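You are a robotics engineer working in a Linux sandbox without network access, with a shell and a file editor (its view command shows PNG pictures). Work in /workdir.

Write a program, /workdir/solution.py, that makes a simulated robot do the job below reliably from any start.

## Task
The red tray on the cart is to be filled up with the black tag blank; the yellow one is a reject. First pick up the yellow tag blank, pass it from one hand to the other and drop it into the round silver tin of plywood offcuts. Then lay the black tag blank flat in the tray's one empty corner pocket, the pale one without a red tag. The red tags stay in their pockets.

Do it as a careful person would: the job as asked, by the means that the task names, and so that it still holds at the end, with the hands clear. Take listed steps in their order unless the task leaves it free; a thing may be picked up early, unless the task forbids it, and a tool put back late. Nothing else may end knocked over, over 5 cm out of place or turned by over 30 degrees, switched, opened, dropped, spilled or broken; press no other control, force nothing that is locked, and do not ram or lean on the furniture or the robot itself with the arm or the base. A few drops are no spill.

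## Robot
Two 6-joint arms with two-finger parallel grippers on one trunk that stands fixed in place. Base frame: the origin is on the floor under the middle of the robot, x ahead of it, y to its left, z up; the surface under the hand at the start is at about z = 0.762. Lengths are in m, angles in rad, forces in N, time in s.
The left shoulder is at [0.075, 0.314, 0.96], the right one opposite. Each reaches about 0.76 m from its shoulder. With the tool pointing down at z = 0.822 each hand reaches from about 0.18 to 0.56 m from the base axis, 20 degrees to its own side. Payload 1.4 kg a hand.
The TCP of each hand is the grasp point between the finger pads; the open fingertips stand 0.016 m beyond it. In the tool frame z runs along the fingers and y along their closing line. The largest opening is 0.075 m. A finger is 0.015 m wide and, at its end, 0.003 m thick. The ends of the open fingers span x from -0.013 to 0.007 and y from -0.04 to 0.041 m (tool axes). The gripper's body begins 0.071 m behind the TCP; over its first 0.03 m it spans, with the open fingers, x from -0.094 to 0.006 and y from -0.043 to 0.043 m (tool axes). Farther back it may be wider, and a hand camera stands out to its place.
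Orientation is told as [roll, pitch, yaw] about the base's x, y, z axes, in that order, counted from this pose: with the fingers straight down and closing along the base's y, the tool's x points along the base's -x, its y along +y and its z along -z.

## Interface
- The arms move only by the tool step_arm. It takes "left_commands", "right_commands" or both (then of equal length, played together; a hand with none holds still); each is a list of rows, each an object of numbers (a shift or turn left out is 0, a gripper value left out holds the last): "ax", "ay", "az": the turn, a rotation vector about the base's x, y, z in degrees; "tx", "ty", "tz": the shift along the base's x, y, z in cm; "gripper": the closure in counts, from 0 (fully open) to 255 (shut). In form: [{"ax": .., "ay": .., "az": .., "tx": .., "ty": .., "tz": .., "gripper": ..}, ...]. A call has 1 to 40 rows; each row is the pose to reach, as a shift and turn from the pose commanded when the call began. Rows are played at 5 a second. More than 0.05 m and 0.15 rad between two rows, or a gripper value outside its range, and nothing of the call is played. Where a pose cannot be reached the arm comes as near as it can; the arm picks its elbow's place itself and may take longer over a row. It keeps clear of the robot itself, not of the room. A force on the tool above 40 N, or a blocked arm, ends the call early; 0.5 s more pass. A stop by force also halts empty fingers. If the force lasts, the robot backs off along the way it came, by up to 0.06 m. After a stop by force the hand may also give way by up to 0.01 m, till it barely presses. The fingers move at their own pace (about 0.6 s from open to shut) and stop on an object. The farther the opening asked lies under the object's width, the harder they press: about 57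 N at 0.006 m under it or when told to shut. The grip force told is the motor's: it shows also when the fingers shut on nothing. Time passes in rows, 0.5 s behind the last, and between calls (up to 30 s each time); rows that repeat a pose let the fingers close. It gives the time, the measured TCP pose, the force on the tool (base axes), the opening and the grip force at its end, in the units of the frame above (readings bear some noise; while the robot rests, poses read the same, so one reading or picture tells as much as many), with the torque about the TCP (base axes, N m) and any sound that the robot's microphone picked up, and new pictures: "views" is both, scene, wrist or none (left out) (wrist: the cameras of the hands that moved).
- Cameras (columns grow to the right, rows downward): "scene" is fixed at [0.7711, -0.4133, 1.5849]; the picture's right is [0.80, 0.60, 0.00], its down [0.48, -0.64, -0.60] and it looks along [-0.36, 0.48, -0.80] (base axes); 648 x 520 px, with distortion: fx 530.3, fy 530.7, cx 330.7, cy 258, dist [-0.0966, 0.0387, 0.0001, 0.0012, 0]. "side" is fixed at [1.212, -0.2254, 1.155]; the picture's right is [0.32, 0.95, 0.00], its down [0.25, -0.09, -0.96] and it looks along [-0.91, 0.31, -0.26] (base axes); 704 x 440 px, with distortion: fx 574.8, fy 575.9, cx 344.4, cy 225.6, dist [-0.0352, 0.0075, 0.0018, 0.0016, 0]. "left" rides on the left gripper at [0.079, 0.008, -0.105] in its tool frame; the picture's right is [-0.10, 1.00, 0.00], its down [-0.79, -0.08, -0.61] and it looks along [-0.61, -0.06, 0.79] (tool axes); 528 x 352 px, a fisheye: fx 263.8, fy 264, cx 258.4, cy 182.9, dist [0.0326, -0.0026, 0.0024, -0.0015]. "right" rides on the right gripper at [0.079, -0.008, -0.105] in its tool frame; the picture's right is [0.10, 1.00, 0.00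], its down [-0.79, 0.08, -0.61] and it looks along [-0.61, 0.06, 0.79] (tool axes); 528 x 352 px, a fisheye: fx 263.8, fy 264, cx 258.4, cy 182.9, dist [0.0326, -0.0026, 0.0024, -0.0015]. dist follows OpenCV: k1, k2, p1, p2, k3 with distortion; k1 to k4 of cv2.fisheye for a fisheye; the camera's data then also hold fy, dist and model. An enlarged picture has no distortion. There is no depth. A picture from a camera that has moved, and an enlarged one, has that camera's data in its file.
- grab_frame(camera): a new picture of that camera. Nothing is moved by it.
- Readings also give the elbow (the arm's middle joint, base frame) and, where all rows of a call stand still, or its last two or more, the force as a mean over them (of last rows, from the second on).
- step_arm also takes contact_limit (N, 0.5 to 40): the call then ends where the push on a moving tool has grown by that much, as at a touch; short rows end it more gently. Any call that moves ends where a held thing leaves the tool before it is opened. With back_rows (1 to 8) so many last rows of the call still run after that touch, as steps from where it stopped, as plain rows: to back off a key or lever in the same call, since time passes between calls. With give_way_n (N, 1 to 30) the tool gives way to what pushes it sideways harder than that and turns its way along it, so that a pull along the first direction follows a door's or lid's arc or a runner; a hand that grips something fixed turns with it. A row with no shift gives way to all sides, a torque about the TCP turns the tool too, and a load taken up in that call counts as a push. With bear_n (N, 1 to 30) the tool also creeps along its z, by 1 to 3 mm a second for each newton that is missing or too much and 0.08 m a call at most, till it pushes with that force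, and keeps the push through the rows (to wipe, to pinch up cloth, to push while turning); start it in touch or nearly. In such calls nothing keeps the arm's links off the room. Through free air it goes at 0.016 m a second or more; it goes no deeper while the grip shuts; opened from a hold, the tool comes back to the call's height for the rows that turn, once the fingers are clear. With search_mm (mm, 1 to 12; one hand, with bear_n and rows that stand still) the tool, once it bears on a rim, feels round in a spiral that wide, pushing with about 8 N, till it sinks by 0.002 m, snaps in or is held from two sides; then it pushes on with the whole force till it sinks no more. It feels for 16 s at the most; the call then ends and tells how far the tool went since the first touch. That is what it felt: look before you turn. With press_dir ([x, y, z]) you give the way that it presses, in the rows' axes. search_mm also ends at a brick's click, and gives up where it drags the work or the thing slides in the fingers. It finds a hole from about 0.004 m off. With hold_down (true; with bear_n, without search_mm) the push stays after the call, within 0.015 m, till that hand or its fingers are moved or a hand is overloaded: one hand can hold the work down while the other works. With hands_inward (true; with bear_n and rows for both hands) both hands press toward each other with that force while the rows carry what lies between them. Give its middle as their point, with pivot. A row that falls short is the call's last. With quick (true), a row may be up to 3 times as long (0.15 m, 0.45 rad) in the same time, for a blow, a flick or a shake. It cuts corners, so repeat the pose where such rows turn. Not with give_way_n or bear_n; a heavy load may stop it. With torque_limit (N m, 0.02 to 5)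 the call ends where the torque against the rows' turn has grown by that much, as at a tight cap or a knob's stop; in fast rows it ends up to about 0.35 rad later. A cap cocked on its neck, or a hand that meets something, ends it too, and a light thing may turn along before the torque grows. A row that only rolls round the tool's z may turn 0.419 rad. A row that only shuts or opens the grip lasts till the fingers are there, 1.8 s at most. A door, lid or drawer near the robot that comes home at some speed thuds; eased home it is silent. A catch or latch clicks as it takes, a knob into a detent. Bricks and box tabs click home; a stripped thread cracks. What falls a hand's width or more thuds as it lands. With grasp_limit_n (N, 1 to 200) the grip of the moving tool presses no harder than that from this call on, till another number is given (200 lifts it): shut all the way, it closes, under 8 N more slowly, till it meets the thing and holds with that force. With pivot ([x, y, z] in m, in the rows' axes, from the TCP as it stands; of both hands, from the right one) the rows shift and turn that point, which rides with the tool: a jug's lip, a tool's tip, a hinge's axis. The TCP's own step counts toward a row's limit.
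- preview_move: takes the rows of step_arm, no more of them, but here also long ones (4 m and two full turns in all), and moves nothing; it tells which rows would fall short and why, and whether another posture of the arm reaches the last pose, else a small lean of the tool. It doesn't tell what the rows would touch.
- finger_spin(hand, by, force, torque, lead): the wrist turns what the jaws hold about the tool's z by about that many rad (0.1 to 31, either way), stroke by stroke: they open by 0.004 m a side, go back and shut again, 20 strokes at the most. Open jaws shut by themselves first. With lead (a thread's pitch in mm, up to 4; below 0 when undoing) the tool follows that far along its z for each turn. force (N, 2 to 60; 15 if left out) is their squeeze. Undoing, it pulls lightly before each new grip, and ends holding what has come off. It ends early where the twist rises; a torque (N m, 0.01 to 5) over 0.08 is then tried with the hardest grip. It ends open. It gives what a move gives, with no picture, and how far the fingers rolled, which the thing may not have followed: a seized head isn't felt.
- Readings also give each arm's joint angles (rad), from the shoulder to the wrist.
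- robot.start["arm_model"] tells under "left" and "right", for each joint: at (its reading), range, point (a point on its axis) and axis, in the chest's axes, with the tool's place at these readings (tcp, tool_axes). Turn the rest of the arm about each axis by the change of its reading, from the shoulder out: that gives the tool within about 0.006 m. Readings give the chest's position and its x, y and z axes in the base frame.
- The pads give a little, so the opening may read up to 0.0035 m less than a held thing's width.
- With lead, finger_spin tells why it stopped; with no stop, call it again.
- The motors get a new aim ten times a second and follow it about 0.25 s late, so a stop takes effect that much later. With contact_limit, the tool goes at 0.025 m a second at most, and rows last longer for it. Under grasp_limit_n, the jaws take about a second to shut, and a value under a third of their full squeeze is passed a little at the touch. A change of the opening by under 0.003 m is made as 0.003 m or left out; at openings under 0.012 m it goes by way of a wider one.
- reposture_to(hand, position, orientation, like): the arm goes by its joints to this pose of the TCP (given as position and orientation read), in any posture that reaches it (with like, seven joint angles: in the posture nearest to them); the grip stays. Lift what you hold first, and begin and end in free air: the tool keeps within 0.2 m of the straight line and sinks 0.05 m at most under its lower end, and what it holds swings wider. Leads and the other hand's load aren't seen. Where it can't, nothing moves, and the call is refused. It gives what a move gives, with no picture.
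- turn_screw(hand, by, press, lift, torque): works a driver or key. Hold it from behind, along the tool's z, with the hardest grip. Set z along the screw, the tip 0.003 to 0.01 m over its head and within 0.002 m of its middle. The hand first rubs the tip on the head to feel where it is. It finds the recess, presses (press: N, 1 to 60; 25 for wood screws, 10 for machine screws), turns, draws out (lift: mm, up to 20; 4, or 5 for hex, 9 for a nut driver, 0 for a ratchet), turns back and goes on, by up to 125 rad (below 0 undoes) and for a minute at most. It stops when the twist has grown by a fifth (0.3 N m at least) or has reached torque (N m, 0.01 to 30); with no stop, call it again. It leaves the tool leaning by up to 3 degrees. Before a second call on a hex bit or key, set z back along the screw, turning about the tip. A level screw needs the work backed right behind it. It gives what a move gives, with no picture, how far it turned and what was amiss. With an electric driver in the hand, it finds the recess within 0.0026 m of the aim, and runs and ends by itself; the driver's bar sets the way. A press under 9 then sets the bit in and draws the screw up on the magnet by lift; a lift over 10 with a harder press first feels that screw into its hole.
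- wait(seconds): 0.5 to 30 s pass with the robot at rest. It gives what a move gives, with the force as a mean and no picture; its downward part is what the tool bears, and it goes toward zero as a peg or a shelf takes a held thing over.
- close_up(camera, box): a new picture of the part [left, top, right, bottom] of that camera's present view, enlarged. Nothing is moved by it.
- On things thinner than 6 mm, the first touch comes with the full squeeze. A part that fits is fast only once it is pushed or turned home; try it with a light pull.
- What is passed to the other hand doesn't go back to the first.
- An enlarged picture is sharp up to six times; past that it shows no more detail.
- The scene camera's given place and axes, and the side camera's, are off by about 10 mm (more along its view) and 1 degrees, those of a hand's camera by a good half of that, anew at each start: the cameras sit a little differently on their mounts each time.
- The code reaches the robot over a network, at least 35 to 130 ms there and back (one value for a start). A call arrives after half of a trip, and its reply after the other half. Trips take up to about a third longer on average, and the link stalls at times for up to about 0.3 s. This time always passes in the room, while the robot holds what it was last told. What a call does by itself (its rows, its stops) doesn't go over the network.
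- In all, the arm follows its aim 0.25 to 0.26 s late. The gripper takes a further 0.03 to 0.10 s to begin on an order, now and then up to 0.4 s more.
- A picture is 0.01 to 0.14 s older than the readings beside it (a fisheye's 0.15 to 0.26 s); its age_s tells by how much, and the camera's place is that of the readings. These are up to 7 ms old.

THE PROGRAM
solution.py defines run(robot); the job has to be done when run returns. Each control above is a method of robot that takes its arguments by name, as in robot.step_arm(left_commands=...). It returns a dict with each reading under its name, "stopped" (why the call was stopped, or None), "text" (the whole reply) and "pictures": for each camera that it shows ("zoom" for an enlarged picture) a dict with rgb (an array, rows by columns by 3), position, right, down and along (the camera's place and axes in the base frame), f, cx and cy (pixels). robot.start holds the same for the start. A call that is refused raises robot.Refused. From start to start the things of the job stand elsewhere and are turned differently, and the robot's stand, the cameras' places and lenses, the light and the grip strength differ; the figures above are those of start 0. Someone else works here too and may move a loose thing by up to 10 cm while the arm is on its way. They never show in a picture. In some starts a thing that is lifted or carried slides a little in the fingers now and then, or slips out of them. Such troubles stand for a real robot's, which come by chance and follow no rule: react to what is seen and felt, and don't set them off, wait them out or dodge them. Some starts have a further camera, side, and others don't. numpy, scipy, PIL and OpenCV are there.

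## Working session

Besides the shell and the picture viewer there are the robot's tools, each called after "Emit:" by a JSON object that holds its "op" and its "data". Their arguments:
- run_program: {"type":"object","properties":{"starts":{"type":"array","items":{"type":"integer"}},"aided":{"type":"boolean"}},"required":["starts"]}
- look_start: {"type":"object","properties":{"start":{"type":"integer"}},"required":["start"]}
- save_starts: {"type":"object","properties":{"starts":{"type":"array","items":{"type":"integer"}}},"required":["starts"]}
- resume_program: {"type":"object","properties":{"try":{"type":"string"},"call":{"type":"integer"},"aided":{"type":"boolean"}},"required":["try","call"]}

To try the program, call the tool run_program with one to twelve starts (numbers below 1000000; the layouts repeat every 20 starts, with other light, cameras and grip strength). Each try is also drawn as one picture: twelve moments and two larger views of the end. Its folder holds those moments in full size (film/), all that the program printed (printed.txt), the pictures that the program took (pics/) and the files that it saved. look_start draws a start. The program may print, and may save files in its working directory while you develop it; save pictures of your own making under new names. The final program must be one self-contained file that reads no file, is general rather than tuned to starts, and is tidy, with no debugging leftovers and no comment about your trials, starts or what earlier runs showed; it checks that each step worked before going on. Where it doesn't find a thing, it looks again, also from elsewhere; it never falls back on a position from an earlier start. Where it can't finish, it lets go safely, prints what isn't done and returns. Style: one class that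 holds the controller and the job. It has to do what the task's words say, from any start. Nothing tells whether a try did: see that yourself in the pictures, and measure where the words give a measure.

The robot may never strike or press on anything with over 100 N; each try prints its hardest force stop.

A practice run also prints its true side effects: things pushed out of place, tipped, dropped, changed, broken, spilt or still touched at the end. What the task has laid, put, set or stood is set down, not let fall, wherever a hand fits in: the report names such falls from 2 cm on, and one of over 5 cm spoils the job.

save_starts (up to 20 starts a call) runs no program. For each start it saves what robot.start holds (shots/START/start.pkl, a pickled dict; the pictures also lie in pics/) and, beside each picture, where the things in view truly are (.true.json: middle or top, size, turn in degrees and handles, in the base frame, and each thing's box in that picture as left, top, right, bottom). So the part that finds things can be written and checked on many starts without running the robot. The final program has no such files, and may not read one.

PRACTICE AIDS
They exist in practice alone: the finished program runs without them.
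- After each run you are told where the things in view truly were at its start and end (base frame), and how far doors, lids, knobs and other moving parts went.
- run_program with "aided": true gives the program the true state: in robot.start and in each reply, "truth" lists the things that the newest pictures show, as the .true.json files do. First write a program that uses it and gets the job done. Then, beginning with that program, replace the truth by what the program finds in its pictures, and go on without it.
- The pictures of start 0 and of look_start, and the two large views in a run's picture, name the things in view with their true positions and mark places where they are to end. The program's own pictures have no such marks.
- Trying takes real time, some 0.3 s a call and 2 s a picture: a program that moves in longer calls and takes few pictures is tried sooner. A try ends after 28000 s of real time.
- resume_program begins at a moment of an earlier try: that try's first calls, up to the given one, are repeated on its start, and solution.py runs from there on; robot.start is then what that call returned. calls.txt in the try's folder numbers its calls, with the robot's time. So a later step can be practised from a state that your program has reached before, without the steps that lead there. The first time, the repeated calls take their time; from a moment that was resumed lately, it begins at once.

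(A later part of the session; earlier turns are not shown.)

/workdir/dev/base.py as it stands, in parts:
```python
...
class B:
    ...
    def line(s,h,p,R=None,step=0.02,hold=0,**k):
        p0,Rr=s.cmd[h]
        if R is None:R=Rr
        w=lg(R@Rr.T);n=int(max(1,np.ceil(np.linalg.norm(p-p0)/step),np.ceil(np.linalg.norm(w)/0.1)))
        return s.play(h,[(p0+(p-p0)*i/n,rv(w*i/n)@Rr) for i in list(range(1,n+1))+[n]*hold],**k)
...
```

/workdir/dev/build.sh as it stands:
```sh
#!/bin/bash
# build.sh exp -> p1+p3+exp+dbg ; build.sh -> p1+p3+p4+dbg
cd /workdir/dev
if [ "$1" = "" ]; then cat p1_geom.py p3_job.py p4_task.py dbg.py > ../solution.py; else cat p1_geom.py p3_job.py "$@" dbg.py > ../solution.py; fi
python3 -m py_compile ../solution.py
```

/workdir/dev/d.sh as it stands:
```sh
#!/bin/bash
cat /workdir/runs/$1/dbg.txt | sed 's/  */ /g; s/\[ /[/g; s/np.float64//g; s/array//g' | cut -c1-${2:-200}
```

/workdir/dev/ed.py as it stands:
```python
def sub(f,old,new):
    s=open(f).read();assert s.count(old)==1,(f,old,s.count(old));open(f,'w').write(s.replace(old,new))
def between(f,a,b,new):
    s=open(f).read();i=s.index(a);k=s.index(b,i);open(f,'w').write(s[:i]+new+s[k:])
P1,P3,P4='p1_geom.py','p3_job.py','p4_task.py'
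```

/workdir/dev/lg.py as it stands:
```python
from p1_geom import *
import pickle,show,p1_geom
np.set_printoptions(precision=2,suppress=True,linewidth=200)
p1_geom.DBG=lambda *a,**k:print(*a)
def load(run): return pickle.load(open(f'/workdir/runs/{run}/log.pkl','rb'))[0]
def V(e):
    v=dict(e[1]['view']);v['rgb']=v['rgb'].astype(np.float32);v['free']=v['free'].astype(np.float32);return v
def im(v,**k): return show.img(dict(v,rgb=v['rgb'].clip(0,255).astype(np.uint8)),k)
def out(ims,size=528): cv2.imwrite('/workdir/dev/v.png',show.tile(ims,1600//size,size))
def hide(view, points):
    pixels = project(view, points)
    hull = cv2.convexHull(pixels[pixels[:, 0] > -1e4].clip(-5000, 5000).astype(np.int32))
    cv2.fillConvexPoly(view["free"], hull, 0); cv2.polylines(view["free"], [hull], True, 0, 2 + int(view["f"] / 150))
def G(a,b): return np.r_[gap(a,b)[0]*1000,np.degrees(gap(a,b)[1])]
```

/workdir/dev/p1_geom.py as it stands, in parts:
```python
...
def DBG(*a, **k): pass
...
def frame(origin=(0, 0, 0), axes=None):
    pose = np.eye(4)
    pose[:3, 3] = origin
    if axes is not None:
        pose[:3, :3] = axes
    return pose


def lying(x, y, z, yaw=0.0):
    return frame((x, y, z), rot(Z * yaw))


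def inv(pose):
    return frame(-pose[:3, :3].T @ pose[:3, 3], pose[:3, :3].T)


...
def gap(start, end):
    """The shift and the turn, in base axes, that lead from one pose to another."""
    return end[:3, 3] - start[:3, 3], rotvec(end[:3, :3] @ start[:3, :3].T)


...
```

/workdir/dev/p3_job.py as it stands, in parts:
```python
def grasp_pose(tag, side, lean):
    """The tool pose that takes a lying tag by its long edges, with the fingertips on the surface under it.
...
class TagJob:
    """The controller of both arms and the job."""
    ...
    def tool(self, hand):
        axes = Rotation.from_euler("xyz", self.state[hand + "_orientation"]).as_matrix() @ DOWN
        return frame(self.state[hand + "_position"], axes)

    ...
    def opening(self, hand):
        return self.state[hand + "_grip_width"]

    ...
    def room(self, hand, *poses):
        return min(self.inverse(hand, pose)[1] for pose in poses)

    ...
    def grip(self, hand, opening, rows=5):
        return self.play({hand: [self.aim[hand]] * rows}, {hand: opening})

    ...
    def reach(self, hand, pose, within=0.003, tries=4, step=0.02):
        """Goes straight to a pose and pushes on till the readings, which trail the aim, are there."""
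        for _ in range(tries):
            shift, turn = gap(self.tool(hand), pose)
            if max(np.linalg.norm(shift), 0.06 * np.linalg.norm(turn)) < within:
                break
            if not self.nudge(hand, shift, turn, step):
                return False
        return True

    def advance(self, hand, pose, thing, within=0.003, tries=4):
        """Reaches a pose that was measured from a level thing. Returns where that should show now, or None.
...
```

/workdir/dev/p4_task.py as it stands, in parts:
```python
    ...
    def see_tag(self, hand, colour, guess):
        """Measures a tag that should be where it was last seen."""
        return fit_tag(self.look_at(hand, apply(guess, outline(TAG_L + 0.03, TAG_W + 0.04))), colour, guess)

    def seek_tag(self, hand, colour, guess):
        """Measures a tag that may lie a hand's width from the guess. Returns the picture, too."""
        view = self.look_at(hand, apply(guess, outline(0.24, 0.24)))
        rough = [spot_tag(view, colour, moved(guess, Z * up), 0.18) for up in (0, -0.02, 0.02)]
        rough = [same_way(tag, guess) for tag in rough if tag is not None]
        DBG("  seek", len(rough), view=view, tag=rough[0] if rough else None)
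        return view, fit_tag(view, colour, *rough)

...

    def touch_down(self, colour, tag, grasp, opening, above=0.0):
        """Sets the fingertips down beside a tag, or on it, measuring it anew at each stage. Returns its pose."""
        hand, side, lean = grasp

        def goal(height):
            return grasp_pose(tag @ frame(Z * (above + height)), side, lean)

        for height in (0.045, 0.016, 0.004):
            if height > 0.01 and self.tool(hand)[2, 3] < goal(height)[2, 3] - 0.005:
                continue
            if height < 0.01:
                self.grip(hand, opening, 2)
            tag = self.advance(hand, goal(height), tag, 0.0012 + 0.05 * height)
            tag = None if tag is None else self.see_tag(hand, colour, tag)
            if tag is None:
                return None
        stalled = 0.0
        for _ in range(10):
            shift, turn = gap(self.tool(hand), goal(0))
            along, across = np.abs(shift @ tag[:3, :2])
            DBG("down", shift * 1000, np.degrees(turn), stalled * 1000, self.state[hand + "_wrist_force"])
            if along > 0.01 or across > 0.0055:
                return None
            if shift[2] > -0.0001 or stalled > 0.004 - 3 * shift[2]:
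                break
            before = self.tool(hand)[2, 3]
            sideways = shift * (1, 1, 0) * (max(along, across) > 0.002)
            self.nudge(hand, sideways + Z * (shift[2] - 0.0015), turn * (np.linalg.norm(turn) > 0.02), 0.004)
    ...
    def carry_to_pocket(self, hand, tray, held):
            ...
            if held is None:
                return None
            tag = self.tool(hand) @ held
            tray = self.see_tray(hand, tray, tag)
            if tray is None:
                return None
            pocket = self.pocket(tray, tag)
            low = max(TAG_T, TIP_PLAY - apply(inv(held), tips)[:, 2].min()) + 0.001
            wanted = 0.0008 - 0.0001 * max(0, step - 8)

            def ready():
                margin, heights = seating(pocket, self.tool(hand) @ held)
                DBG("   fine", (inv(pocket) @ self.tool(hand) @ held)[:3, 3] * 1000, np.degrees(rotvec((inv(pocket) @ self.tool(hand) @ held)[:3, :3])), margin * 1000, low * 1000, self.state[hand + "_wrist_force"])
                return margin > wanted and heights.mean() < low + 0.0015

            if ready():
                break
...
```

```bash
cd /workdir/dev; cat > t11.py <<'E'
from lg import *
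import glob,sys
for d in sorted(glob.glob('/workdir/runs/'+sys.argv[1]+'*')):
    run=d.split('/')[-1];L=load(run);line=run
    for i,e in enumerate(L):
        if e[0][0]=='gripped' and L[i-1][0][0]=='  tag' and L[i+1][0][0]=='  tag':
            H=[inv(L[k][1]['view']['tool'])@L[k][1]['tag'] for k in (i-1,i+1)]
            line+=f" | {L[i-1][0][1][0]} {(H[0][:3,3]*1000).round(1)} d{G(*H).round(1)}"
    print(line.replace('  ',' ').replace('  ',' '))
    if 'start17' in run and '014' in run: continue
E
python3 t11.py 01[2346] | cut -c1-210; for r in 016_start31 016_start32 016_start36; do ./d.sh $r | grep -E "fine" | awk 'NR%3==0' | cut -c1-110 | head -14; echo; done
```

```text
012_start1 | y [ 1.5 -0. 15.3] d[ 0. -0. -0. 0.1 0. -0. ] | b [ 1.2 -0.1 15.6] d[ 0. 0. 0. -0.1 0. -0. ]
012_start6 | y [ 0.7 -0.1 15.2] d[ 0. -0. -0. -0.2 0.1 -0. ] | b [ 5.5 -0.3 16. ] d[ 0. -0. 0. -0.1 0. 0. ]
013_start0 | y [ 5.5 -0.1 15. ] d[ 0. 0. -0. -0.1 0. -0. ] | b [ 1.7 -0.1 15.3] d[ 0.1 -0. 0. -0.1 -0. 0. ]
013_start19 | y [ 5.6 -0.2 15.4] d[ 0.2 0.1 0.8 1.9 -6.1 0.4] | b [-5.7 0.1 17.9] d[-0. 0. -0. -0. 0. -0.]
013_start7 | y [ 0.9 -0. 15.4] d[-0. -0. 0. 0. -0. 0.] | b [ 1.7 0. 15.7] d[ 0. -0. 0.1 -0.2 -0. 0. ]
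014_start17 | y [ 7.2 -0. 15. ] d[-0. -0. 0. 0. -0. -0.] | b [ 1.2 -0.1 15.8] d[-0. 0. 0. 0. -0.1 -0. ] | b [ 0.6 -0.1 15.4] d[ 0. -0. -0.1 -0.2 -0.1 -0. ]
014_start2 | y [-0.1 -0.1 14.8] d[ 0. 0. -0. 0. 0. 0.] | b [ 1.4 0.1 16.1] d[-0. -0. 0. -0. -0. -0.]
014_start4 | y [ 1.6 -0.1 14.8] d[ 0. 0. -0. -0. 0. -0.] | b [ 0.2 -0.1 15.6] d[ 0. 0. 0. -0. -0. -0.]
014_start5 | y [ 1.3 -0. 15.3] d[ 0. 0. -0. -0. 0.1 -0. ] | b [ 6.8 0.2 15.9] d[-0. -0. 0.1 -0. -0. -0. ]
014_start8 | y [ 3. -0.1 15.7] d[-0. -0. 0.1 -0. -0.1 -0. ] | b [-0.2 -0.1 15.8] d[-0. 0. 0. 0.1 0. -0. ]
014_start9 | y [ 1.3 -0.1 15. ] d[-0. 0. 0. -0. -0. -0.] | b [ 6.7 -0.1 15.4] d[-0. 0. 0. 0. -0. -0.]
016_start17
016_start23 | y [ 1.8 -0. 15.2] d[ 0. -0. 0. -0. 0. 0.] | b [-0. 0.1 16.2] d[ 0. -0. 0. -0.1 -0. -0. ]
016_start31 | y [ 1.2 0.1 15.5] d[ 0. -0. -0. 0. 0.1 0. ] | b [ 1. 0. 16.2] d[-0. -0. 0. -0. -0.1 0. ]
016_start32 | y [ 1.9 -0.1 14.9] d[ 0. -0. -0. -0.1 0. -0. ] | b [ 1.3 0.1 16.1] d[-0. -0. 0. 0. -0. 0.]
016_start33 | y [ 4.3 -0.1 15.6] d[ 0. 0. -0. -0. 0. -0.] | b [ 1.6 -0.1 15.8] d[-0. 0. 0.1 -0.1 -0.1 0. ]
016_start34 | y [ 2.1 0. 15.2] d[ 0. -0. 0. 0. -0. 0.] | b [-0.2 -0. 16. ] d[-0.1 -0. 0.1 -0. -0.1 0. ]
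016_start35 | y [ 1.2 0.1 15.2] d[-0. 0. 0.1 -0. -0.1 -0. ] | b [-1. 0. 16.1] d[-0. -0. 0.1 -0. 0. 0. ]
016_start36 | y [ 2.6 -0.1 15.2] d[ 0. -0. -0. -0.1 0. -0. ] | b [ 2.4 -0. 15.9] d[-0. -0. 0. 0. -0.1 0. ]
016_start38 | y [ 1.8 -0.1 14.9] d[-0. 0. 0.1 -0. 0. -0. ] | b [ 0.6 -0.1 15.3] d[-0. 0. 0. -0. 0. -0.]
016_start50 | y [ 3. 0.1 15.6] d[-0. -0. 0. 0.1 -0. 0. ] | b [ 0.6 -0.1 15.9] d[-0. 0. -0. 0. -0.1 -0. ]
[153|75] fine [41.49 -5.67 18.49] [0.74 -0.21 0.06] -40.019 4.0 [5.2, 3.2, -2.0]
[157|80] fine [0.22 -0.37 7.13] [-0.37 -0.24 -0.03] 1.117 4.0 [0.9, 0.4, -0.2]
[160|83] fine [0.21 -0. 3.13] [0.17 0.09 0.33] 1.164 4.0 [-2.8, -1.2, 0.0]
[162|88] fine [0.19 -1.31 2.55] [-0.25 0.23 -0.04] 0.165 4.0 [0.1, 0.7, 1.2]
[165|93] fine [0.45 -1.06 2.62] [0.02 -0.27 0.19] 0.321 4.0 [0.5, 0.5, -0.3]
[167|96] fine [0.26 -0.97 3.13] [0.01 -0.21 0.08] 0.475 4.0 [2.0, 1.3, -1.7]
[169|101] fine [-3.34 5.22 3.2 ] [1.05 -0.02 -0.57] -4.087 4.0 [1.6, 0.3, -1.6]
[173|106] fine [0.91 -0.93 7.39] [-0.61 0.04 0.21] 0.434 4.0 [-2.0, -0.9, -1.0]
[176|109] fine [1.09 -2.71 6.33] [-0.62 -0.18 0.03] -1.229 4.0 [1.6, 1.6, 1.1]
[178|114] fine [0.61 0.32 3.3 ] [0.57 -0.23 0.22] 0.804 4.0 [-2.7, -1.1, 0.8]
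[180|119] fine [0.86 -0.17 2.8 ] [0.38 -0.05 0.18] 0.566 4.0 [3.4, 1.5, 1.4]

[144|71] fine [42.29 -6.03 17.35] [0.36 -0.79 -0.11] -40.83 4.0 [7.4, 5.5, -2.6]
[148|76] fine [-0.33 0.47 6.64] [-0.07 0.02 0.1 ] 0.964 4.0 [-3.2, -2.5, 0.4]
[149|81] fine [0.16 -2.77 4.55] [-0.05 0.13 -0. ] -1.272 4.0 [-3.8, -2.4, 1.3]
[152|86] fine [-1.03 -0.6 2.71] [0.47 0.14 0.06] 0.448 4.0 [4.1, 2.3, 0.2]
[154|89] fine [-0.3 0.15 3.27] [-0.28 0.03 -0.06] 1.18 4.0 [3.7, 1.3, 0.3]
[156|94] fine [-1.94 1.97 3.36] [0.2 0.14 0.1 ] -0.531 4.0 [-0.2, -0.5, -0.9]
[159|97] fine [0.68 -1.85 5.35] [-0.38 -0.15 0.08] -0.403 4.0 [-1.7, -1.4, 1.6]
[161|102] fine [0.67 0.23 4.34] [-0.28 0.1 0. ] 0.828 4.0 [-1.7, -3.1, -0.3]
[163|107] fine [1.14 -1.15 5.07] [-0.27 0.04 -0.09] 0.297 4.0 [-0.9, -0.9, 2.1]
[165|110] fine [1.13 -0.31 3.21] [0.14 -0.36 -0. ] 0.374 4.0 [2.2, 1.3, 1.2]
[167|115] fine [-0.64 0.7 2.58] [0.42 0.17 0.16] 0.7 4.0 [0.8, 0.6, 0.3]
[169|120] fine [0.07 1.01 2.82] [0.35 -0.01 -0.13] 0.409 4.0 [1.7, 1.3, 0.6]
[171|125] fine [-0.15 0.98 2.7 ] [0.14 -0.1 -0.13] 0.435 4.0 [3.8, 2.8, 0.0]
[173|128] fine [-0.26 0.41 3.06] [0.03 -0.07 0.22] 0.951 4.0 [1.9, 2.0, -0.8]

[154|79] fine [38.01 -5.52 18.69] [-0.24 -0.01 0.09] -36.548 4.0 [6.5, 2.8, -1.7]
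[158|84] fine [0.43 -0.92 7.33] [-0.63 -0.2 0.2 ] 0.455 4.0 [-0.2, 0.2, 1.6]
[161|87] fine [-0.47 1.18 2.86] [0.06 0.17 -0.12] 0.244 4.0 [-2.1, -1.0, 1.6]
[163|92] fine [-0.06 -0.18 3.37] [0.37 0.08 -0.24] 1.162 4.0 [1.4, 0.1, -0.2]
[165|97] fine [0.33 -0.56 2.63] [-0.08 -0.1 0.07] 0.893 4.0 [1.6, 0.4, 0.5]
[167|102] fine [-0.39 -1.04 2.97] [0.15 -0.22 -0.03] 0.444 4.0 [4.2, 1.5, -0.9]
[170|105] fine [-0.8 1.78 2.47] [0.39 0.26 0.22] -0.418 4.0 [-2.7, -1.9, -0.7]
[172|110] fine [-0.5 1. 3.03] [0.37 -0.06 -0.06] 0.467 4.0 [-2.5, -1.1, -1.1]
[174|113] fine [0.8 -0.39 4.43] [-0.09 -0.29 -0.04] 0.68 4.0 [2.4, 1.0, -0.8]
[176|118] fine [0.51 1.15 4.54] [-0.32 0.14 0.11] 0.275 4.0 [0.5, 0.2, -1.0]
[178|123] fine [0.94 0.32 5. ] [-0.52 0.05 0.09] 0.523 4.0 [-1.8, -0.6, -1.2]
[181|126] fine [-0.41 -0.64 4.7 ] [-0.12 -0.02 0.04] 0.832 4.0 [-5.5, -1.4, 1.9]
```

```bash
cd /workdir/dev; python3 - <<'E'
from ed import *
between(P4,'    def touch_down','        stalled = 0.0\n','''    def close_in(self, colour, tag, grasp, height):
        """Brings the fingertips to this height over a tag's surface, and true above it. Returns its pose, or None."""
        hand, side, lean = grasp
        for _ in range(4):
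            guess = self.advance(hand, grasp_pose(tag @ frame(Z * height), side, lean), tag, 0.0012 + 0.05 * height)
            tag = None if guess is None else self.see_tag(hand, colour, guess)
            if tag is None and guess is not None and height > 0.01:
                tag = self.seek_tag(hand, colour, guess)[1]
            if tag is None:
                return None
            pose = grasp_pose(tag @ frame(Z * height), side, lean)
            shift, turn = np.linalg.norm(gap(self.tool(hand), pose), axis=1)
            if shift < 0.004 + 0.2 * height:
                return tag
            if shift > 1.2 * height or turn > 0.35 or self.room(hand, pose) < 0:
                return None
        return None

    def touch_down(self, colour, tag, grasp, opening, above=0.0):
        """Sets the fingertips down beside a tag, or on it, measuring it anew at each stage. Returns its pose."""
        hand, side, lean = grasp
        for height in (0.045, 0.016, 0.004):
            if height < 0.01:
                self.grip(hand, opening, 2)
            elif self.tool(hand)[2, 3] < grasp_pose(tag, side, lean)[2, 3] + height - 0.005:
                continue
            tag = self.close_in(colour, tag, grasp, above + height)
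            if tag is None:
                return None
''')
sub(P4,'gap(self.tool(hand), goal(0))\n','gap(self.tool(hand), grasp_pose(tag @ frame(Z * above), side, lean))\n')
sub(P4,'wanted = 0.0008 - 0.0001 * max(0, step - 8)','wanted = 0.0007 - 0.0001 * max(0, step - 7)')
E
grep -n "goal" p4_task.py; for r in ../runs/016_start*; do ./d.sh $(basename $r) | grep -B1 -A0 "down" | grep down | awk '/ 0.0 \[/{print}' | head -0; done; for r in ../runs/01[46]_start*; do ./d.sh $(basename $r) | awk '/ down /{if(!p)print; p=1; next} /tag /{next} {p=0}' | cut -d' ' -f3-5 | tr '\n' ' '; echo; done
```

```text
[0.44 -0.47 -4.91] [-0.4 0.56 -3.44] [0.67 0.56 -5.46] [-0.53 2.41 -4.11] [-0.06 -1.24 -3.61] [0.28 -0.84 -5.67] [0.59 1.43 -3.2 [-0.16 0.23 -4.15] [0.04 0.09 -5.58] [-0.4 0.28 -4.07] [0.46 0.2 -3.4 [-0.75 1.26 -5.14] [0.98 -0.73 -1.13] [-0.31 0.47 -5.55] [0.07 0.3 -5.96] [-0.73 2.16 -2.64] [0.46 0.49 -5.22] [0.56 1.73 -3.22] [1.2 0.99 -3.3 [0.02 1.25 -4.51] [0.27 -0.86 -2.9 [0.91 0.73 -2.85] [0.99 2.02 -5.4 [0.46 -1.02 -2.62] [-0.15 -0.04 -3.39] 
[0.71 -1.39 -4.06] [0.61 0.17 -4.46] 
[2.19 0.53 -2.43] [1.04 -0.86 -1.81] 
[0.43 -0.75 -4.87] [0.37 0.25 -3.83] 
[0.26 1.29 -2.92] [0.15 -0.75 -2.86] 
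[-0.43 -0.8 -4.03] [-0.61 -0.17 -2.7 

[-0.3 -0.92 -4.71] [0.01 -2.07 -3.01] 
[0.29 -0.97 -3.47] [0.14 0.76 -4.12] 
[0.03 -1.25 -4.78] [0.99 -0.21 -1.03] 
[0.17 0.63 -0.09] [-0.34 0.54 -3.97] 
[0.07 1.2 -4.63] [1.26 -1.36 -3.16] 
[1.19 -0.5 -1.78] [-2.36 -2.04 -3.64] 
[1.48 -0.91 -1.47] [-0.44 -0.84 -5.19] 
[-0.9 0.98 -6.42] [-0.12 0.14 -2.29] 
[0.13 1.25 -4.81] [-0.65 0.84 -4.57] 
```

```bash
cd /workdir/dev; python3 - <<'E'
from ed import *
sub(P4,'''            shift, turn = np.linalg.norm(gap(self.tool(hand), pose), axis=1)
            if shift < 0.004 + 0.2 * height:
                return tag
            if shift > 1.2 * height or turn > 0.35 or self.room(hand, pose) < 0:
''','''            shift, turn = gap(self.tool(hand), pose)
            aside = np.linalg.norm(shift @ tag[:3, :2])
            DBG("close in", height, shift * 1000, np.degrees(turn))
            if aside < 0.004 + 0.15 * height:
                return tag
            if aside > 0.002 + 1.1 * height or np.linalg.norm(turn) > 0.35 or self.room(hand, pose) < 0:
''')
E
cat > exp.py <<'E'


# ---- fault injection (dev only)
import os
_S = int(os.getcwd().split('start')[-1])
_F = {41: ('off', (0, .003, 0)), 42: ('off', (.004, 0, 0)), 43: ('off', (-.003, -.003, .06)), 44: ('slipb', 2), 45: ('slipy', 'meet'),
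      46: ('slipt', 0), 48: ('off', (0, -.006, 0)), 49: ('slipb', 3), 51: ('slipy', 'rise')}.get(_S, (None, None))
_n = {'c': 0}
def _slip(self, hand):
    DBG('INJECT slip'); self.grip(hand, self.opening(hand) + 0.012, 3); self.grip(hand, 0, 4)
_carry, _pocket, _inhand, _travel, _hover, _rise = TagJob.carry_to_pocket, TagJob.pocket, TagJob.in_hand, TagJob.travel, TagJob.hover, TagJob.rise
def _c(self, *a):
    _n['c'] += 1; _n['in'] = _n['c'] == 1; _n['k'] = 0
    try: return _carry(self, *a)
    finally: _n['in'] = False
def _p(self, tray, like):
    p = _pocket(self, tray, like)
    return p @ lying(_F[1][0], _F[1][1], 0, _F[1][2]) if _F[0] == 'off' and _n.get('in') else p
def _i(self, hand, colour, held, trusted=True):
    if _F[0] == 'slipb' and _n.get('in'):
        _n['k'] += 1
        if _n['k'] == _F[1] + 1: _slip(self, hand)
    if _F == ('slipy', 'meet') and colour == 'yellow' and trusted and not _n.get('done'):
        _n['done'] = 1; _slip(self, hand)
    return _inhand(self, hand, colour, held, trusted)
def _r(self, hand, height=0.89):
    _rise(self, hand, height)
    if not _n.get('done') and ((_F == ('slipy', 'rise') and height == 0.87) or (_F[0] == 'slipt' and height == 0.93)):
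        _n['done'] = 1; _slip(self, hand)
TagJob.carry_to_pocket, TagJob.pocket, TagJob.in_hand, TagJob.rise = _c, _p, _i, _r
E
./build.sh p4_task.py exp.py; cat > sm.sh <<'E'
#!/bin/bash
# summary of runs: sm.sh 013 [pattern]
for d in /workdir/runs/$1_start*; do echo "== $(basename $d) fine:$(grep -c ' fine ' $d/dbg.txt) $(tail -1 $d/dbg.txt | cut -c1-9)"; grep -E "${2:-tag.*False|tray.*False|STOPPED|None|INJECT|seating|Error|File|Not done}" $d/dbg.txt | grep -v released | sed 's/  */ /g; s/\[ /[/g; s/np.float64//g' | cut -c1-130 | head -${3:-14}; done
E
```

```text
(no output)
```

Emit:
{"op": "run_program", "data": {"starts": [17,41,42,43,44,45,46]}}

```text
start 17: the program ran to its end; ended at 184 s after 168 calls; force stops 0; side effects: none; picture: runs/017_start17/film.png
truly, at the start (base frame, m): yellow tag blank middle [0.528, 0.517, 0.764], turned -115.0 degrees; offcut tin middle [0.427, -0.136, 0.797], turned 159.0 degrees; black tag blank middle [0.5, 0.284, 0.771], turned -90.0 degrees; red tray corner pocket top [0.476, 0.16, 0.766], turned -90.0 degrees; plywood offcut middle [0.406, -0.163, 0.769], turned -39.0 degrees; plywood offcut middle [0.446, -0.164, 0.769], turned 33.0 degrees; plywood offcut middle [0.395, -0.124, 0.769], turned -111.0 degrees; plywood offcut middle [0.46, -0.127, 0.769], turned 105.0 degrees; plywood offcut middle [0.429, -0.102, 0.769], turned 177.0 degrees; stop box plug middle [0.334, -0.035, 0.592], turned -90.0 degrees; red tag blank middle [0.477, 0.408, 0.768], turned -90.0 degrees; red tag blank middle [0.476, 0.325, 0.768], turned -90.0 degrees; red tag blank middle [0.531, 0.408, 0.768], turned -90.0 degrees
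truly, at the end (base frame, m): yellow tag blank middle [0.415, -0.14, 0.774], turned -150.0 degrees; offcut tin middle [0.427, -0.136, 0.797], turned 159.0 degrees; black tag blank middle [0.474, 0.16, 0.768], turned -90.0 degrees; red tray corner pocket top [0.473, 0.161, 0.766], turned -91.0 degrees; red tag blank middle [0.476, 0.408, 0.768], turned -91.0 degrees; red tag blank middle [0.475, 0.326, 0.768], turned -91.0 degrees; red tag blank middle [0.531, 0.408, 0.768], turned -91.0 degrees
[177|114] seating [-0.6  -1.26 -0.  ] 0.163 [ 0.06 -0.08 -0.06  0.07]
Done: the yellow tag blank is in the tin, and the black one lies in the tray's corner pocket.

start 41: the program ran to its end; ended at 190 s after 182 calls; force stops 0; side effects: none; picture: runs/017_start41/film.png
truly, at the start (base frame, m): yellow tag blank middle [0.404, 0.485, 0.764], turned -100.0 degrees; offcut tin middle [0.42, -0.254, 0.797], turned -10.0 degrees; black tag blank middle [0.365, 0.1, 0.771], turned -90.0 degrees; red tray corner pocket top [0.341, -0.024, 0.766], turned -90.0 degrees; plywood offcut middle [0.425, -0.288, 0.769], turned 8.0 degrees; plywood offcut middle [0.389, -0.269, 0.769], turned -64.0 degrees; plywood offcut middle [0.453, -0.26, 0.769], turned 80.0 degrees; plywood offcut middle [0.396, -0.23, 0.769], turned -136.0 degrees; plywood offcut middle [0.436, -0.224, 0.769], turned 152.0 degrees; red tag blank middle [0.341, 0.141, 0.768], turned -90.0 degrees; red tag blank middle [0.342, 0.224, 0.768], turned -90.0 degrees; red tag blank middle [0.397, 0.141, 0.768], turned -90.0 degrees; red tag blank middle [0.342, 0.059, 0.768], turned -90.0 degrees; red tag blank middle [0.396, 0.224, 0.768], turned -90.0 degrees; red tag blank middle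 [0.396, 0.059, 0.768], turned -90.0 degrees; red tray middle [0.435, 0.1, 0.765], turned -90.0 degrees
truly, at the end (base frame, m): yellow tag blank middle [0.408, -0.258, 0.774], turned -171.0 degrees; offcut tin middle [0.42, -0.254, 0.797], turned -10.0 degrees; black tag blank middle [0.342, -0.024, 0.768], turned -90.0 degrees; red tray corner pocket top [0.342, -0.024, 0.766], turned -90.0 degrees; red tag blank middle [0.342, 0.224, 0.768], turned -90.0 degrees; red tag blank middle [0.397, 0.224, 0.768], turned -90.0 degrees; plywood offcut middle [0.425, -0.288, 0.769], turned 8.0 degrees; red tag blank middle [0.342, 0.141, 0.768], turned -90.0 degrees
[181|125] seating [-0.89 -0.26  0.04] 0.601 [-0.14 -1.23  0.23  1.31]
Done: the yellow tag blank is in the tin, and the black one lies in the tray's corner pocket.

start 42: the program ran to its end; ended at 199 s after 186 calls; force stops 0; side effects: none; picture: runs/017_start42/film.png
truly, at the start (base frame, m): yellow tag blank middle [0.279, 0.326, 0.764], turned 104.0 degrees; offcut tin middle [0.454, -0.374, 0.797], turned 9.0 degrees; black tag blank middle [0.4, -0.026, 0.771], turned -90.0 degrees; red tray corner pocket top [0.376, -0.15, 0.766], turned -90.0 degrees; red tag blank middle [0.377, 0.098, 0.768], turned -90.0 degrees; red tag blank middle [0.376, -0.067, 0.768], turned -90.0 degrees; red tag blank middle [0.377, 0.015, 0.768], turned -90.0 degrees; red tag blank middle [0.431, -0.15, 0.768], turned -90.0 degrees; red tag blank middle [0.432, 0.098, 0.768], turned -90.0 degrees; red tag blank middle [0.431, -0.067, 0.768], turned -90.0 degrees; red tag blank middle [0.432, 0.015, 0.768], turned -90.0 degrees; red tag blank middle [0.508, -0.15, 0.768], turned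 -90.0 degrees; red tray middle [0.47, -0.026, 0.765], turned -90.0 degrees; plywood offcut middle [0.424, -0.359, 0.769], turned -117.0 degrees; red tag blank middle [0.508, -0.067, 0.768], turned -90.0 degrees; red tag blank middle [0.509, 0.098, 0.768], turned -90.0 degrees
truly, at the end (base frame, m): yellow tag blank middle [0.457, -0.369, 0.774], turned 168.0 degrees; offcut tin middle [0.454, -0.374, 0.797], turned 9.0 degrees; black tag blank middle [0.378, -0.15, 0.768], turned -90.0 degrees; red tray corner pocket top [0.377, -0.15, 0.766], turned -90.0 degrees; plywood offcut middle [0.43, -0.398, 0.769], turned -45.0 degrees; plywood offcut middle [0.424, -0.359, 0.769], turned -117.0 degrees; plywood offcut middle [0.47, -0.405, 0.769], turned 27.0 degrees
[193|136] seating [ 0.06 -1.55  0.3 ] -0.056 [-0.    0.11  0.59  0.48]
Done: the yellow tag blank is in the tin, and the black one lies in the tray's corner pocket.

start 43: the program ran to its end; ended at 203 s after 193 calls; force stops 0; side effects: none; picture: runs/017_start43/film.png
truly, at the start (base frame, m): yellow tag blank middle [0.334, 0.525, 0.764], turned -118.0 degrees; offcut tin middle [0.428, -0.069, 0.797], turned -174.0 degrees; black tag blank middle [0.45, 0.255, 0.771], turned -90.0 degrees; red tray corner pocket top [0.426, 0.131, 0.766], turned -90.0 degrees; plywood offcut middle [0.421, -0.102, 0.769], turned -12.0 degrees; plywood offcut middle [0.457, -0.086, 0.769], turned 60.0 degrees; plywood offcut middle [0.394, -0.072, 0.769], turned -84.0 degrees; plywood offcut middle [0.453, -0.046, 0.769], turned 132.0 degrees; plywood offcut middle [0.414, -0.038, 0.769], turned -156.0 degrees; red tag blank middle [0.426, 0.296, 0.768], turned -90.0 degrees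; red tag blank middle [0.427, 0.379, 0.768], turned -90.0 degrees; red tag blank middle [0.427, 0.214, 0.768], turned -90.0 degrees; red tag blank middle [0.482, 0.296, 0.768], turned -90.0 degrees; red tag blank middle [0.481, 0.379, 0.768], turned -90.0 degrees; red tag blank middle [0.481, 0.214, 0.768], turned -90.0 degrees; red tray middle [0.52, 0.255, 0.765], turned -90.0 degrees
truly, at the end (base frame, m): yellow tag blank middle [0.42, -0.065, 0.774], turned -151.0 degrees; offcut tin middle [0.428, -0.069, 0.797], turned -174.0 degrees; black tag blank middle [0.425, 0.133, 0.768], turned -90.0 degrees; red tray corner pocket top [0.427, 0.131, 0.766], turned -90.0 degrees; red tag blank middle [0.427, 0.379, 0.768], turned -90.0 degrees; red tag blank middle [0.482, 0.379, 0.768], turned -90.0 degrees; red tag blank middle [0.427, 0.296, 0.768], turned -90.0 degrees; red tag blank middle [0.482, 0.296, 0.768], turned -90.0 degrees
[195|137] seating [1.47 1.5  0.1 ] -0.131 [-0.11 -0.17  0.31  0.38]
Done: the yellow tag blank is in the tin, and the black one lies in the tray's corner pocket.

start 44: the program ran to its end; ended at 216 s after 180 calls; force stops 0; side effects: none; picture: runs/017_start44/film.png
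truly, at the start (base frame, m): yellow tag blank middle [0.386, 0.54, 0.764], turned -147.0 degrees; offcut tin middle [0.412, -0.051, 0.797], turned -57.0 degrees; black tag blank middle [0.45, 0.218, 0.771], turned -90.0 degrees; red tray corner pocket top [0.426, 0.094, 0.766], turned -90.0 degrees; plywood offcut middle [0.43, -0.08, 0.769], turned 33.0 degrees; plywood offcut middle [0.39, -0.077, 0.769], turned -39.0 degrees; plywood offcut middle [0.414, -0.017, 0.769], turned 177.0 degrees; stop box plug middle [0.284, -0.085, 0.592], turned -90.0 degrees; red tag blank middle [0.427, 0.342, 0.768], turned -90.0 degrees; red tag blank middle [0.482, 0.094, 0.768], turned -90.0 degrees; white plastic block middle [0.76, -0.095, 0.769], turned -82.0 degrees; red tag blank middle [0.481, 0.342, 0.768], turned -90.0 degrees; red tag blank middle [0.559, 0.094, 0.768], turned -90.0 degrees
truly, at the end (base frame, m): yellow tag blank middle [0.418, -0.059, 0.774], turned -146.0 degrees; offcut tin middle [0.412, -0.051, 0.797], turned -58.0 degrees; black tag blank middle [0.427, 0.094, 0.768], turned -90.0 degrees; red tray corner pocket top [0.427, 0.094, 0.766], turned -90.0 degrees; red tag blank middle [0.427, 0.342, 0.768], turned -90.0 degrees; red tag blank middle [0.482, 0.342, 0.768], turned -90.0 degrees; red tag blank middle [0.427, 0.259, 0.768], turned -90.0 degrees
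[208|118] seating [-0.29 -0.64 -0.24] 0.83 [-0.17 -0.72 -0.32  0.24]
Done: the yellow tag blank is in the tin, and the black one lies in the tray's corner pocket.

start 45: the program ran to its end; ended at 235 s after 189 calls; force stops 0; side effects: none; picture: runs/017_start45/film.png
truly, at the start (base frame, m): yellow tag blank middle [0.405, 0.453, 0.764], turned 163.0 degrees; offcut tin middle [0.445, -0.211, 0.797], turned 5.0 degrees; black tag blank middle [0.436, 0.05, 0.771], turned -90.0 degrees; red tray corner pocket top [0.412, -0.074, 0.766], turned -90.0 degrees; plywood offcut middle [0.419, -0.233, 0.769], turned -49.0 degrees; plywood offcut middle [0.458, -0.242, 0.769], turned 23.0 degrees; plywood offcut middle [0.416, -0.194, 0.769], turned -121.0 degrees; plywood offcut middle [0.479, -0.208, 0.769], turned 95.0 degrees; plywood offcut middle [0.453, -0.178, 0.769], turned 167.0 degrees; red tag blank middle [0.468, -0.074, 0.768], turned -90.0 degrees; red tag blank middle [0.413, 0.174, 0.768], turned -90.0 degrees; red tag blank middle [0.545, -0.074, 0.768], turned -90.0 degrees; red tag blank middle [0.412, 0.091, 0.768], turned -90.0 degrees; red tag blank middle [0.467, 0.174, 0.768], turned -90.0 degrees; red tag blank middle [0.468, 0.091, 0.768], turned -90.0 degrees; red tag blank middle [0.599, -0.074, 0.768], turned -90.0 degrees
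truly, at the end (base frame, m): yellow tag blank middle [0.432, -0.213, 0.774], turned 13.0 degrees; offcut tin middle [0.445, -0.211, 0.797], turned 5.0 degrees; black tag blank middle [0.414, -0.074, 0.768], turned -90.0 degrees; red tray corner pocket top [0.413, -0.074, 0.766], turned -90.0 degrees; plywood offcut middle [0.419, -0.233, 0.769], turned -49.0 degrees
[227|124] seating [ 0.49 -0.7  -0.14] 0.692 [-0.3  -0.05  0.02 -0.23]
Done: the yellow tag blank is in the tin, and the black one lies in the tray's corner pocket.

start 46: the program ran to its end; ended at 142 s after 83 calls; force stops 0; side effects: none; picture: runs/017_start46/film.png
truly, at the start (base frame, m): yellow tag blank middle [0.369, 0.303, 0.764], turned 33.0 degrees; offcut tin middle [0.488, -0.297, 0.797], turned 160.0 degrees; black tag blank middle [0.388, 0.05, 0.771], turned -90.0 degrees; red tray corner pocket top [0.364, -0.074, 0.766], turned -90.0 degrees; red tag blank middle [0.365, 0.009, 0.768], turned -90.0 degrees; red tag blank middle [0.42, -0.074, 0.768], turned -90.0 degrees; red tag blank middle [0.419, 0.009, 0.768], turned -90.0 degrees; red tag blank middle [0.364, 0.091, 0.768], turned -90.0 degrees; red tag blank middle [0.497, -0.074, 0.768], turned -90.0 degrees; red tag blank middle [0.42, 0.091, 0.768], turned -90.0 degrees; red tray middle [0.458, 0.05, 0.765], turned -90.0 degrees; red tag blank middle [0.496, 0.009, 0.768], turned -90.0 degrees; red tag blank middle [0.365, 0.174, 0.768], turned -90.0 degrees; plywood offcut middle [0.489, -0.263, 0.769], turned 178.0 degrees; red tag blank middle [0.551, -0.074, 0.768], turned -90.0 degrees; red tag blank middle [0.497, 0.091, 0.768], turned -90.0 degrees
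truly, at the end (base frame, m): yellow tag blank middle [0.408, -0.039, 0.771], turned -118.0 degrees; offcut tin middle [0.488, -0.297, 0.797], turned 160.0 degrees; black tag blank middle [0.388, 0.05, 0.771], turned -90.0 degrees; red tray corner pocket top [0.364, -0.074, 0.766], turned -90.0 degrees; plywood offcut middle [0.467, -0.324, 0.769], turned -38.0 degrees; plywood offcut middle [0.456, -0.286, 0.769], turned -110.0 degrees; red tag blank middle [0.365, 0.174, 0.768], turned -90.0 degrees; plywood offcut middle [0.507, -0.325, 0.769], turned 34.0 degrees
[133|43] sighting yellow None
Not done: the yellow tag blank is not in the tin and the black tag blank is not in its pocket (the yellow tag blank was not found within reach).
```

```bash
cd /workdir/dev; ./sm.sh 017 | head -60; ./d.sh 017_start46 | tail -14 | cut -c1-100; python3 show.py s=520 017_start46:36,37,39
```

```text
== 017_start17 fine:17 Done: the
[41|9] tag yellow 236 [0, 0, 0, 0] False 
[177|114] seating [-0.6 -1.26 -0. ] 0.163 [0.06 -0.08 -0.06 0.07]
== 017_start41 fine:8 Done: the
[161|89] seating [0.54 3.38 1.7 ] -1.873 [1.83 -0.1 1.57 3.5 ]
[170|107] seating [0.51 3.27 1.74] -1.776 [0.18 0.07 3.29 3.4 ]
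[172|110] seating [0.45 3.17 1.77] -1.629 [0.2 0.09 3.34 3.45]
[173|113] seating [0.35 3.05 1.75] -1.486 [0.15 -0.04 3.35 3.54]
[175|116] seating [0.02 2.15 1.84] -0.685 [0.31 0.29 3.37 3.39]
[176|119] seating [-0.49 1.23 1.8 ] 0.12 [0.49 0.38 3.11 3.22]
[177|122] seating [-1.67 -0.07 -0.64] -0.411 [-0.23 -1.96 -1.06 0.67]
[181|125] seating [-0.89 -0.26 0.04] 0.601 [-0.14 -1.23 0.23 1.31]
== 017_start42 fine:19 Done: the
[174|108] seating [3.4 0.29 1.52] -1.956 [-0.36 3.01 3.39 0.03]
[184|124] seating [3.45 0.3 1.23] -2.024 [-0.66 2.72 3.13 -0.25]
[186|127] seating [3.35 0.18 1.22] -1.916 [-0.69 2.69 3.13 -0.25]
[187|130] seating [2.49 -0.49 1.29] -1.059 [-0.58 2.79 3.17 -0.2 ]
[189|133] seating [0.94 -1.48 -0.03] -0.075 [-0.31 -0.24 0.24 0.17]
[193|136] seating [0.06 -1.55 0.3 ] -0.056 [-0. 0.11 0.59 0.48]
== 017_start43 fine:6 Done: the
[161|91] seating [-3.51 -3.28 2.75] -3.915 [5.59 2.17 -0.1 3.32]
[173|107] seating [-3.37 -3.21 2.85] -3.792 [5.69 2.47 0.01 3.23]
[175|110] seating [-3.38 -3.31 2.77] -3.867 [5.5 2.22 0.03 3.31]
[177|113] seating [-3.24 -3.29 2.72] -3.812 [5.66 2.29 -0.22 3.15]
[179|116] seating [-3.06 -3.3 2.72] -3.739 [5.48 2.24 -0.04 3.2 ]
[180|119] seating [-3.06 -3.32 2.39] -3.756 [4.73 1.62 0.06 3.16]
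[182|122] seating [-2.76 -3.16 2.38] -3.535 [4.76 1.71 0. 3.06]
[184|125] seating [-1.31 -2.29 1.99] -2.38 [3.94 1.04 0.04 2.94]
[186|128] seating [0.58 -0.6 1.41] -0.43 [2.84 3.1 -0.02 -0.27]
[187|131] seating [0.64 -0.46 1.49] -0.077 [3.03 3.19 -0.05 -0.21]
[189|134] seating [0.61 -0.18 1.28] 0.34 [2.78 2.77 -0.22 -0.22]
[195|137] seating [1.47 1.5 0.1 ] -0.131 [-0.11 -0.17 0.31 0.38]
== 017_start44 fine:8 Done: the
[153|79] INJECT slip
[208|118] seating [-0.29 -0.64 -0.24] 0.83 [-0.17 -0.72 -0.32 0.24]
== 017_start45 fine:13 Done: the
[62|29] INJECT slip
[227|124] seating [0.49 -0.7 -0.14] 0.692 [-0.3 -0.05 0.02 -0.23]
== 017_start46 fine:0 Not done:
[86|32] INJECT slip
[104|38] sighting yellow None
[104|40] grasp None
[116|41] sighting yellow None
[127|42] sighting yellow None
[133|43] sighting yellow None
Not done: the yellow tag blank is not in the tin and the black tag blank is not in its pocket (the yellow tag blank was not found 
[75|31] pinched 0.002 [396.3 -73.3 885.7]
[86|32] INJECT slip
[92|33] tin [483.68 -300.06 816.68] [9.16 3.81] 74 120 False
[92|34] tin [480.05 -302.83 818.25] [4.5 0.87] 113 120 True
[97|35] tin [482.98 -299.16 818.11] [7.84 3.82] 78 120 False
[97|36] tin [480.28 -301.61 819.21] [4.22 0.99] 112 120 True
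[104|37] yellow area 0.208
[104|38] sighting yellow None
[104|39] sighting yellow [224. 492. 765.]
[104|40] grasp None
[116|41] sighting yellow None
[127|42] sighting yellow None
[133|43] sighting yellow None
Not done: the yellow tag blank is not in the tin and the black tag blank is not in its pocket (the yTraceback (most recent call last):
  File "/workdir/dev/show.py", line 29, in <module>
    for v in ([k['view']] if 'view' in k else k['views']):
                                              ~^^^^^^^^^
KeyError: 'views'
```

View /workdir/dev/v.png

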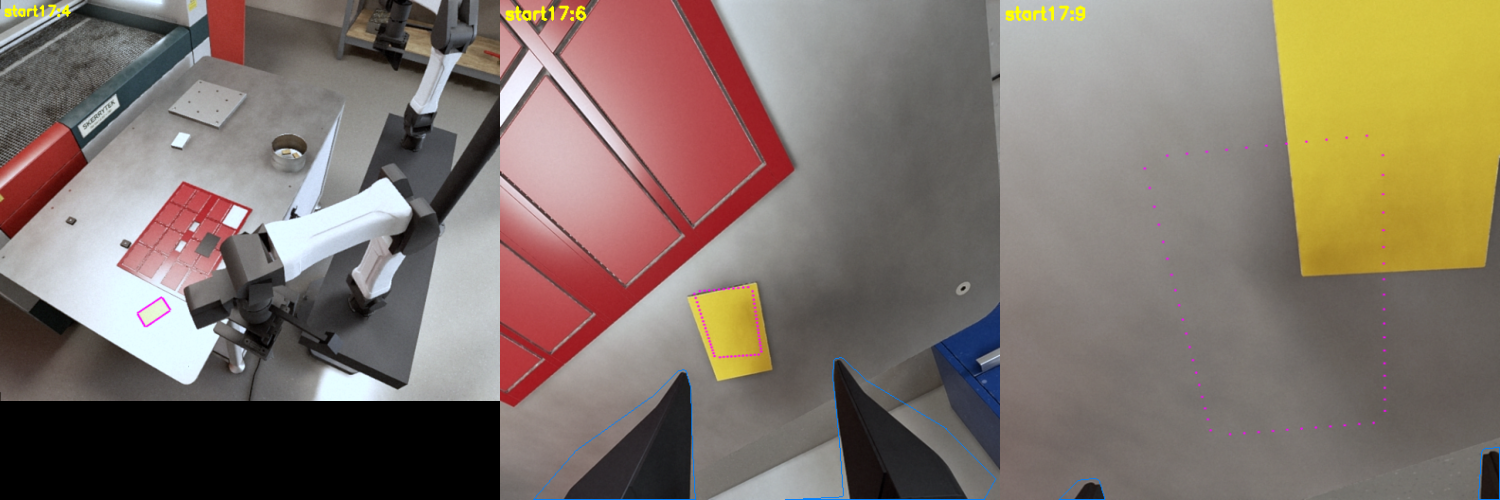

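```bash
cd /workdir/dev; python3 show.py s=530 017_start46:38,39,42
```

```text
(no output)
```

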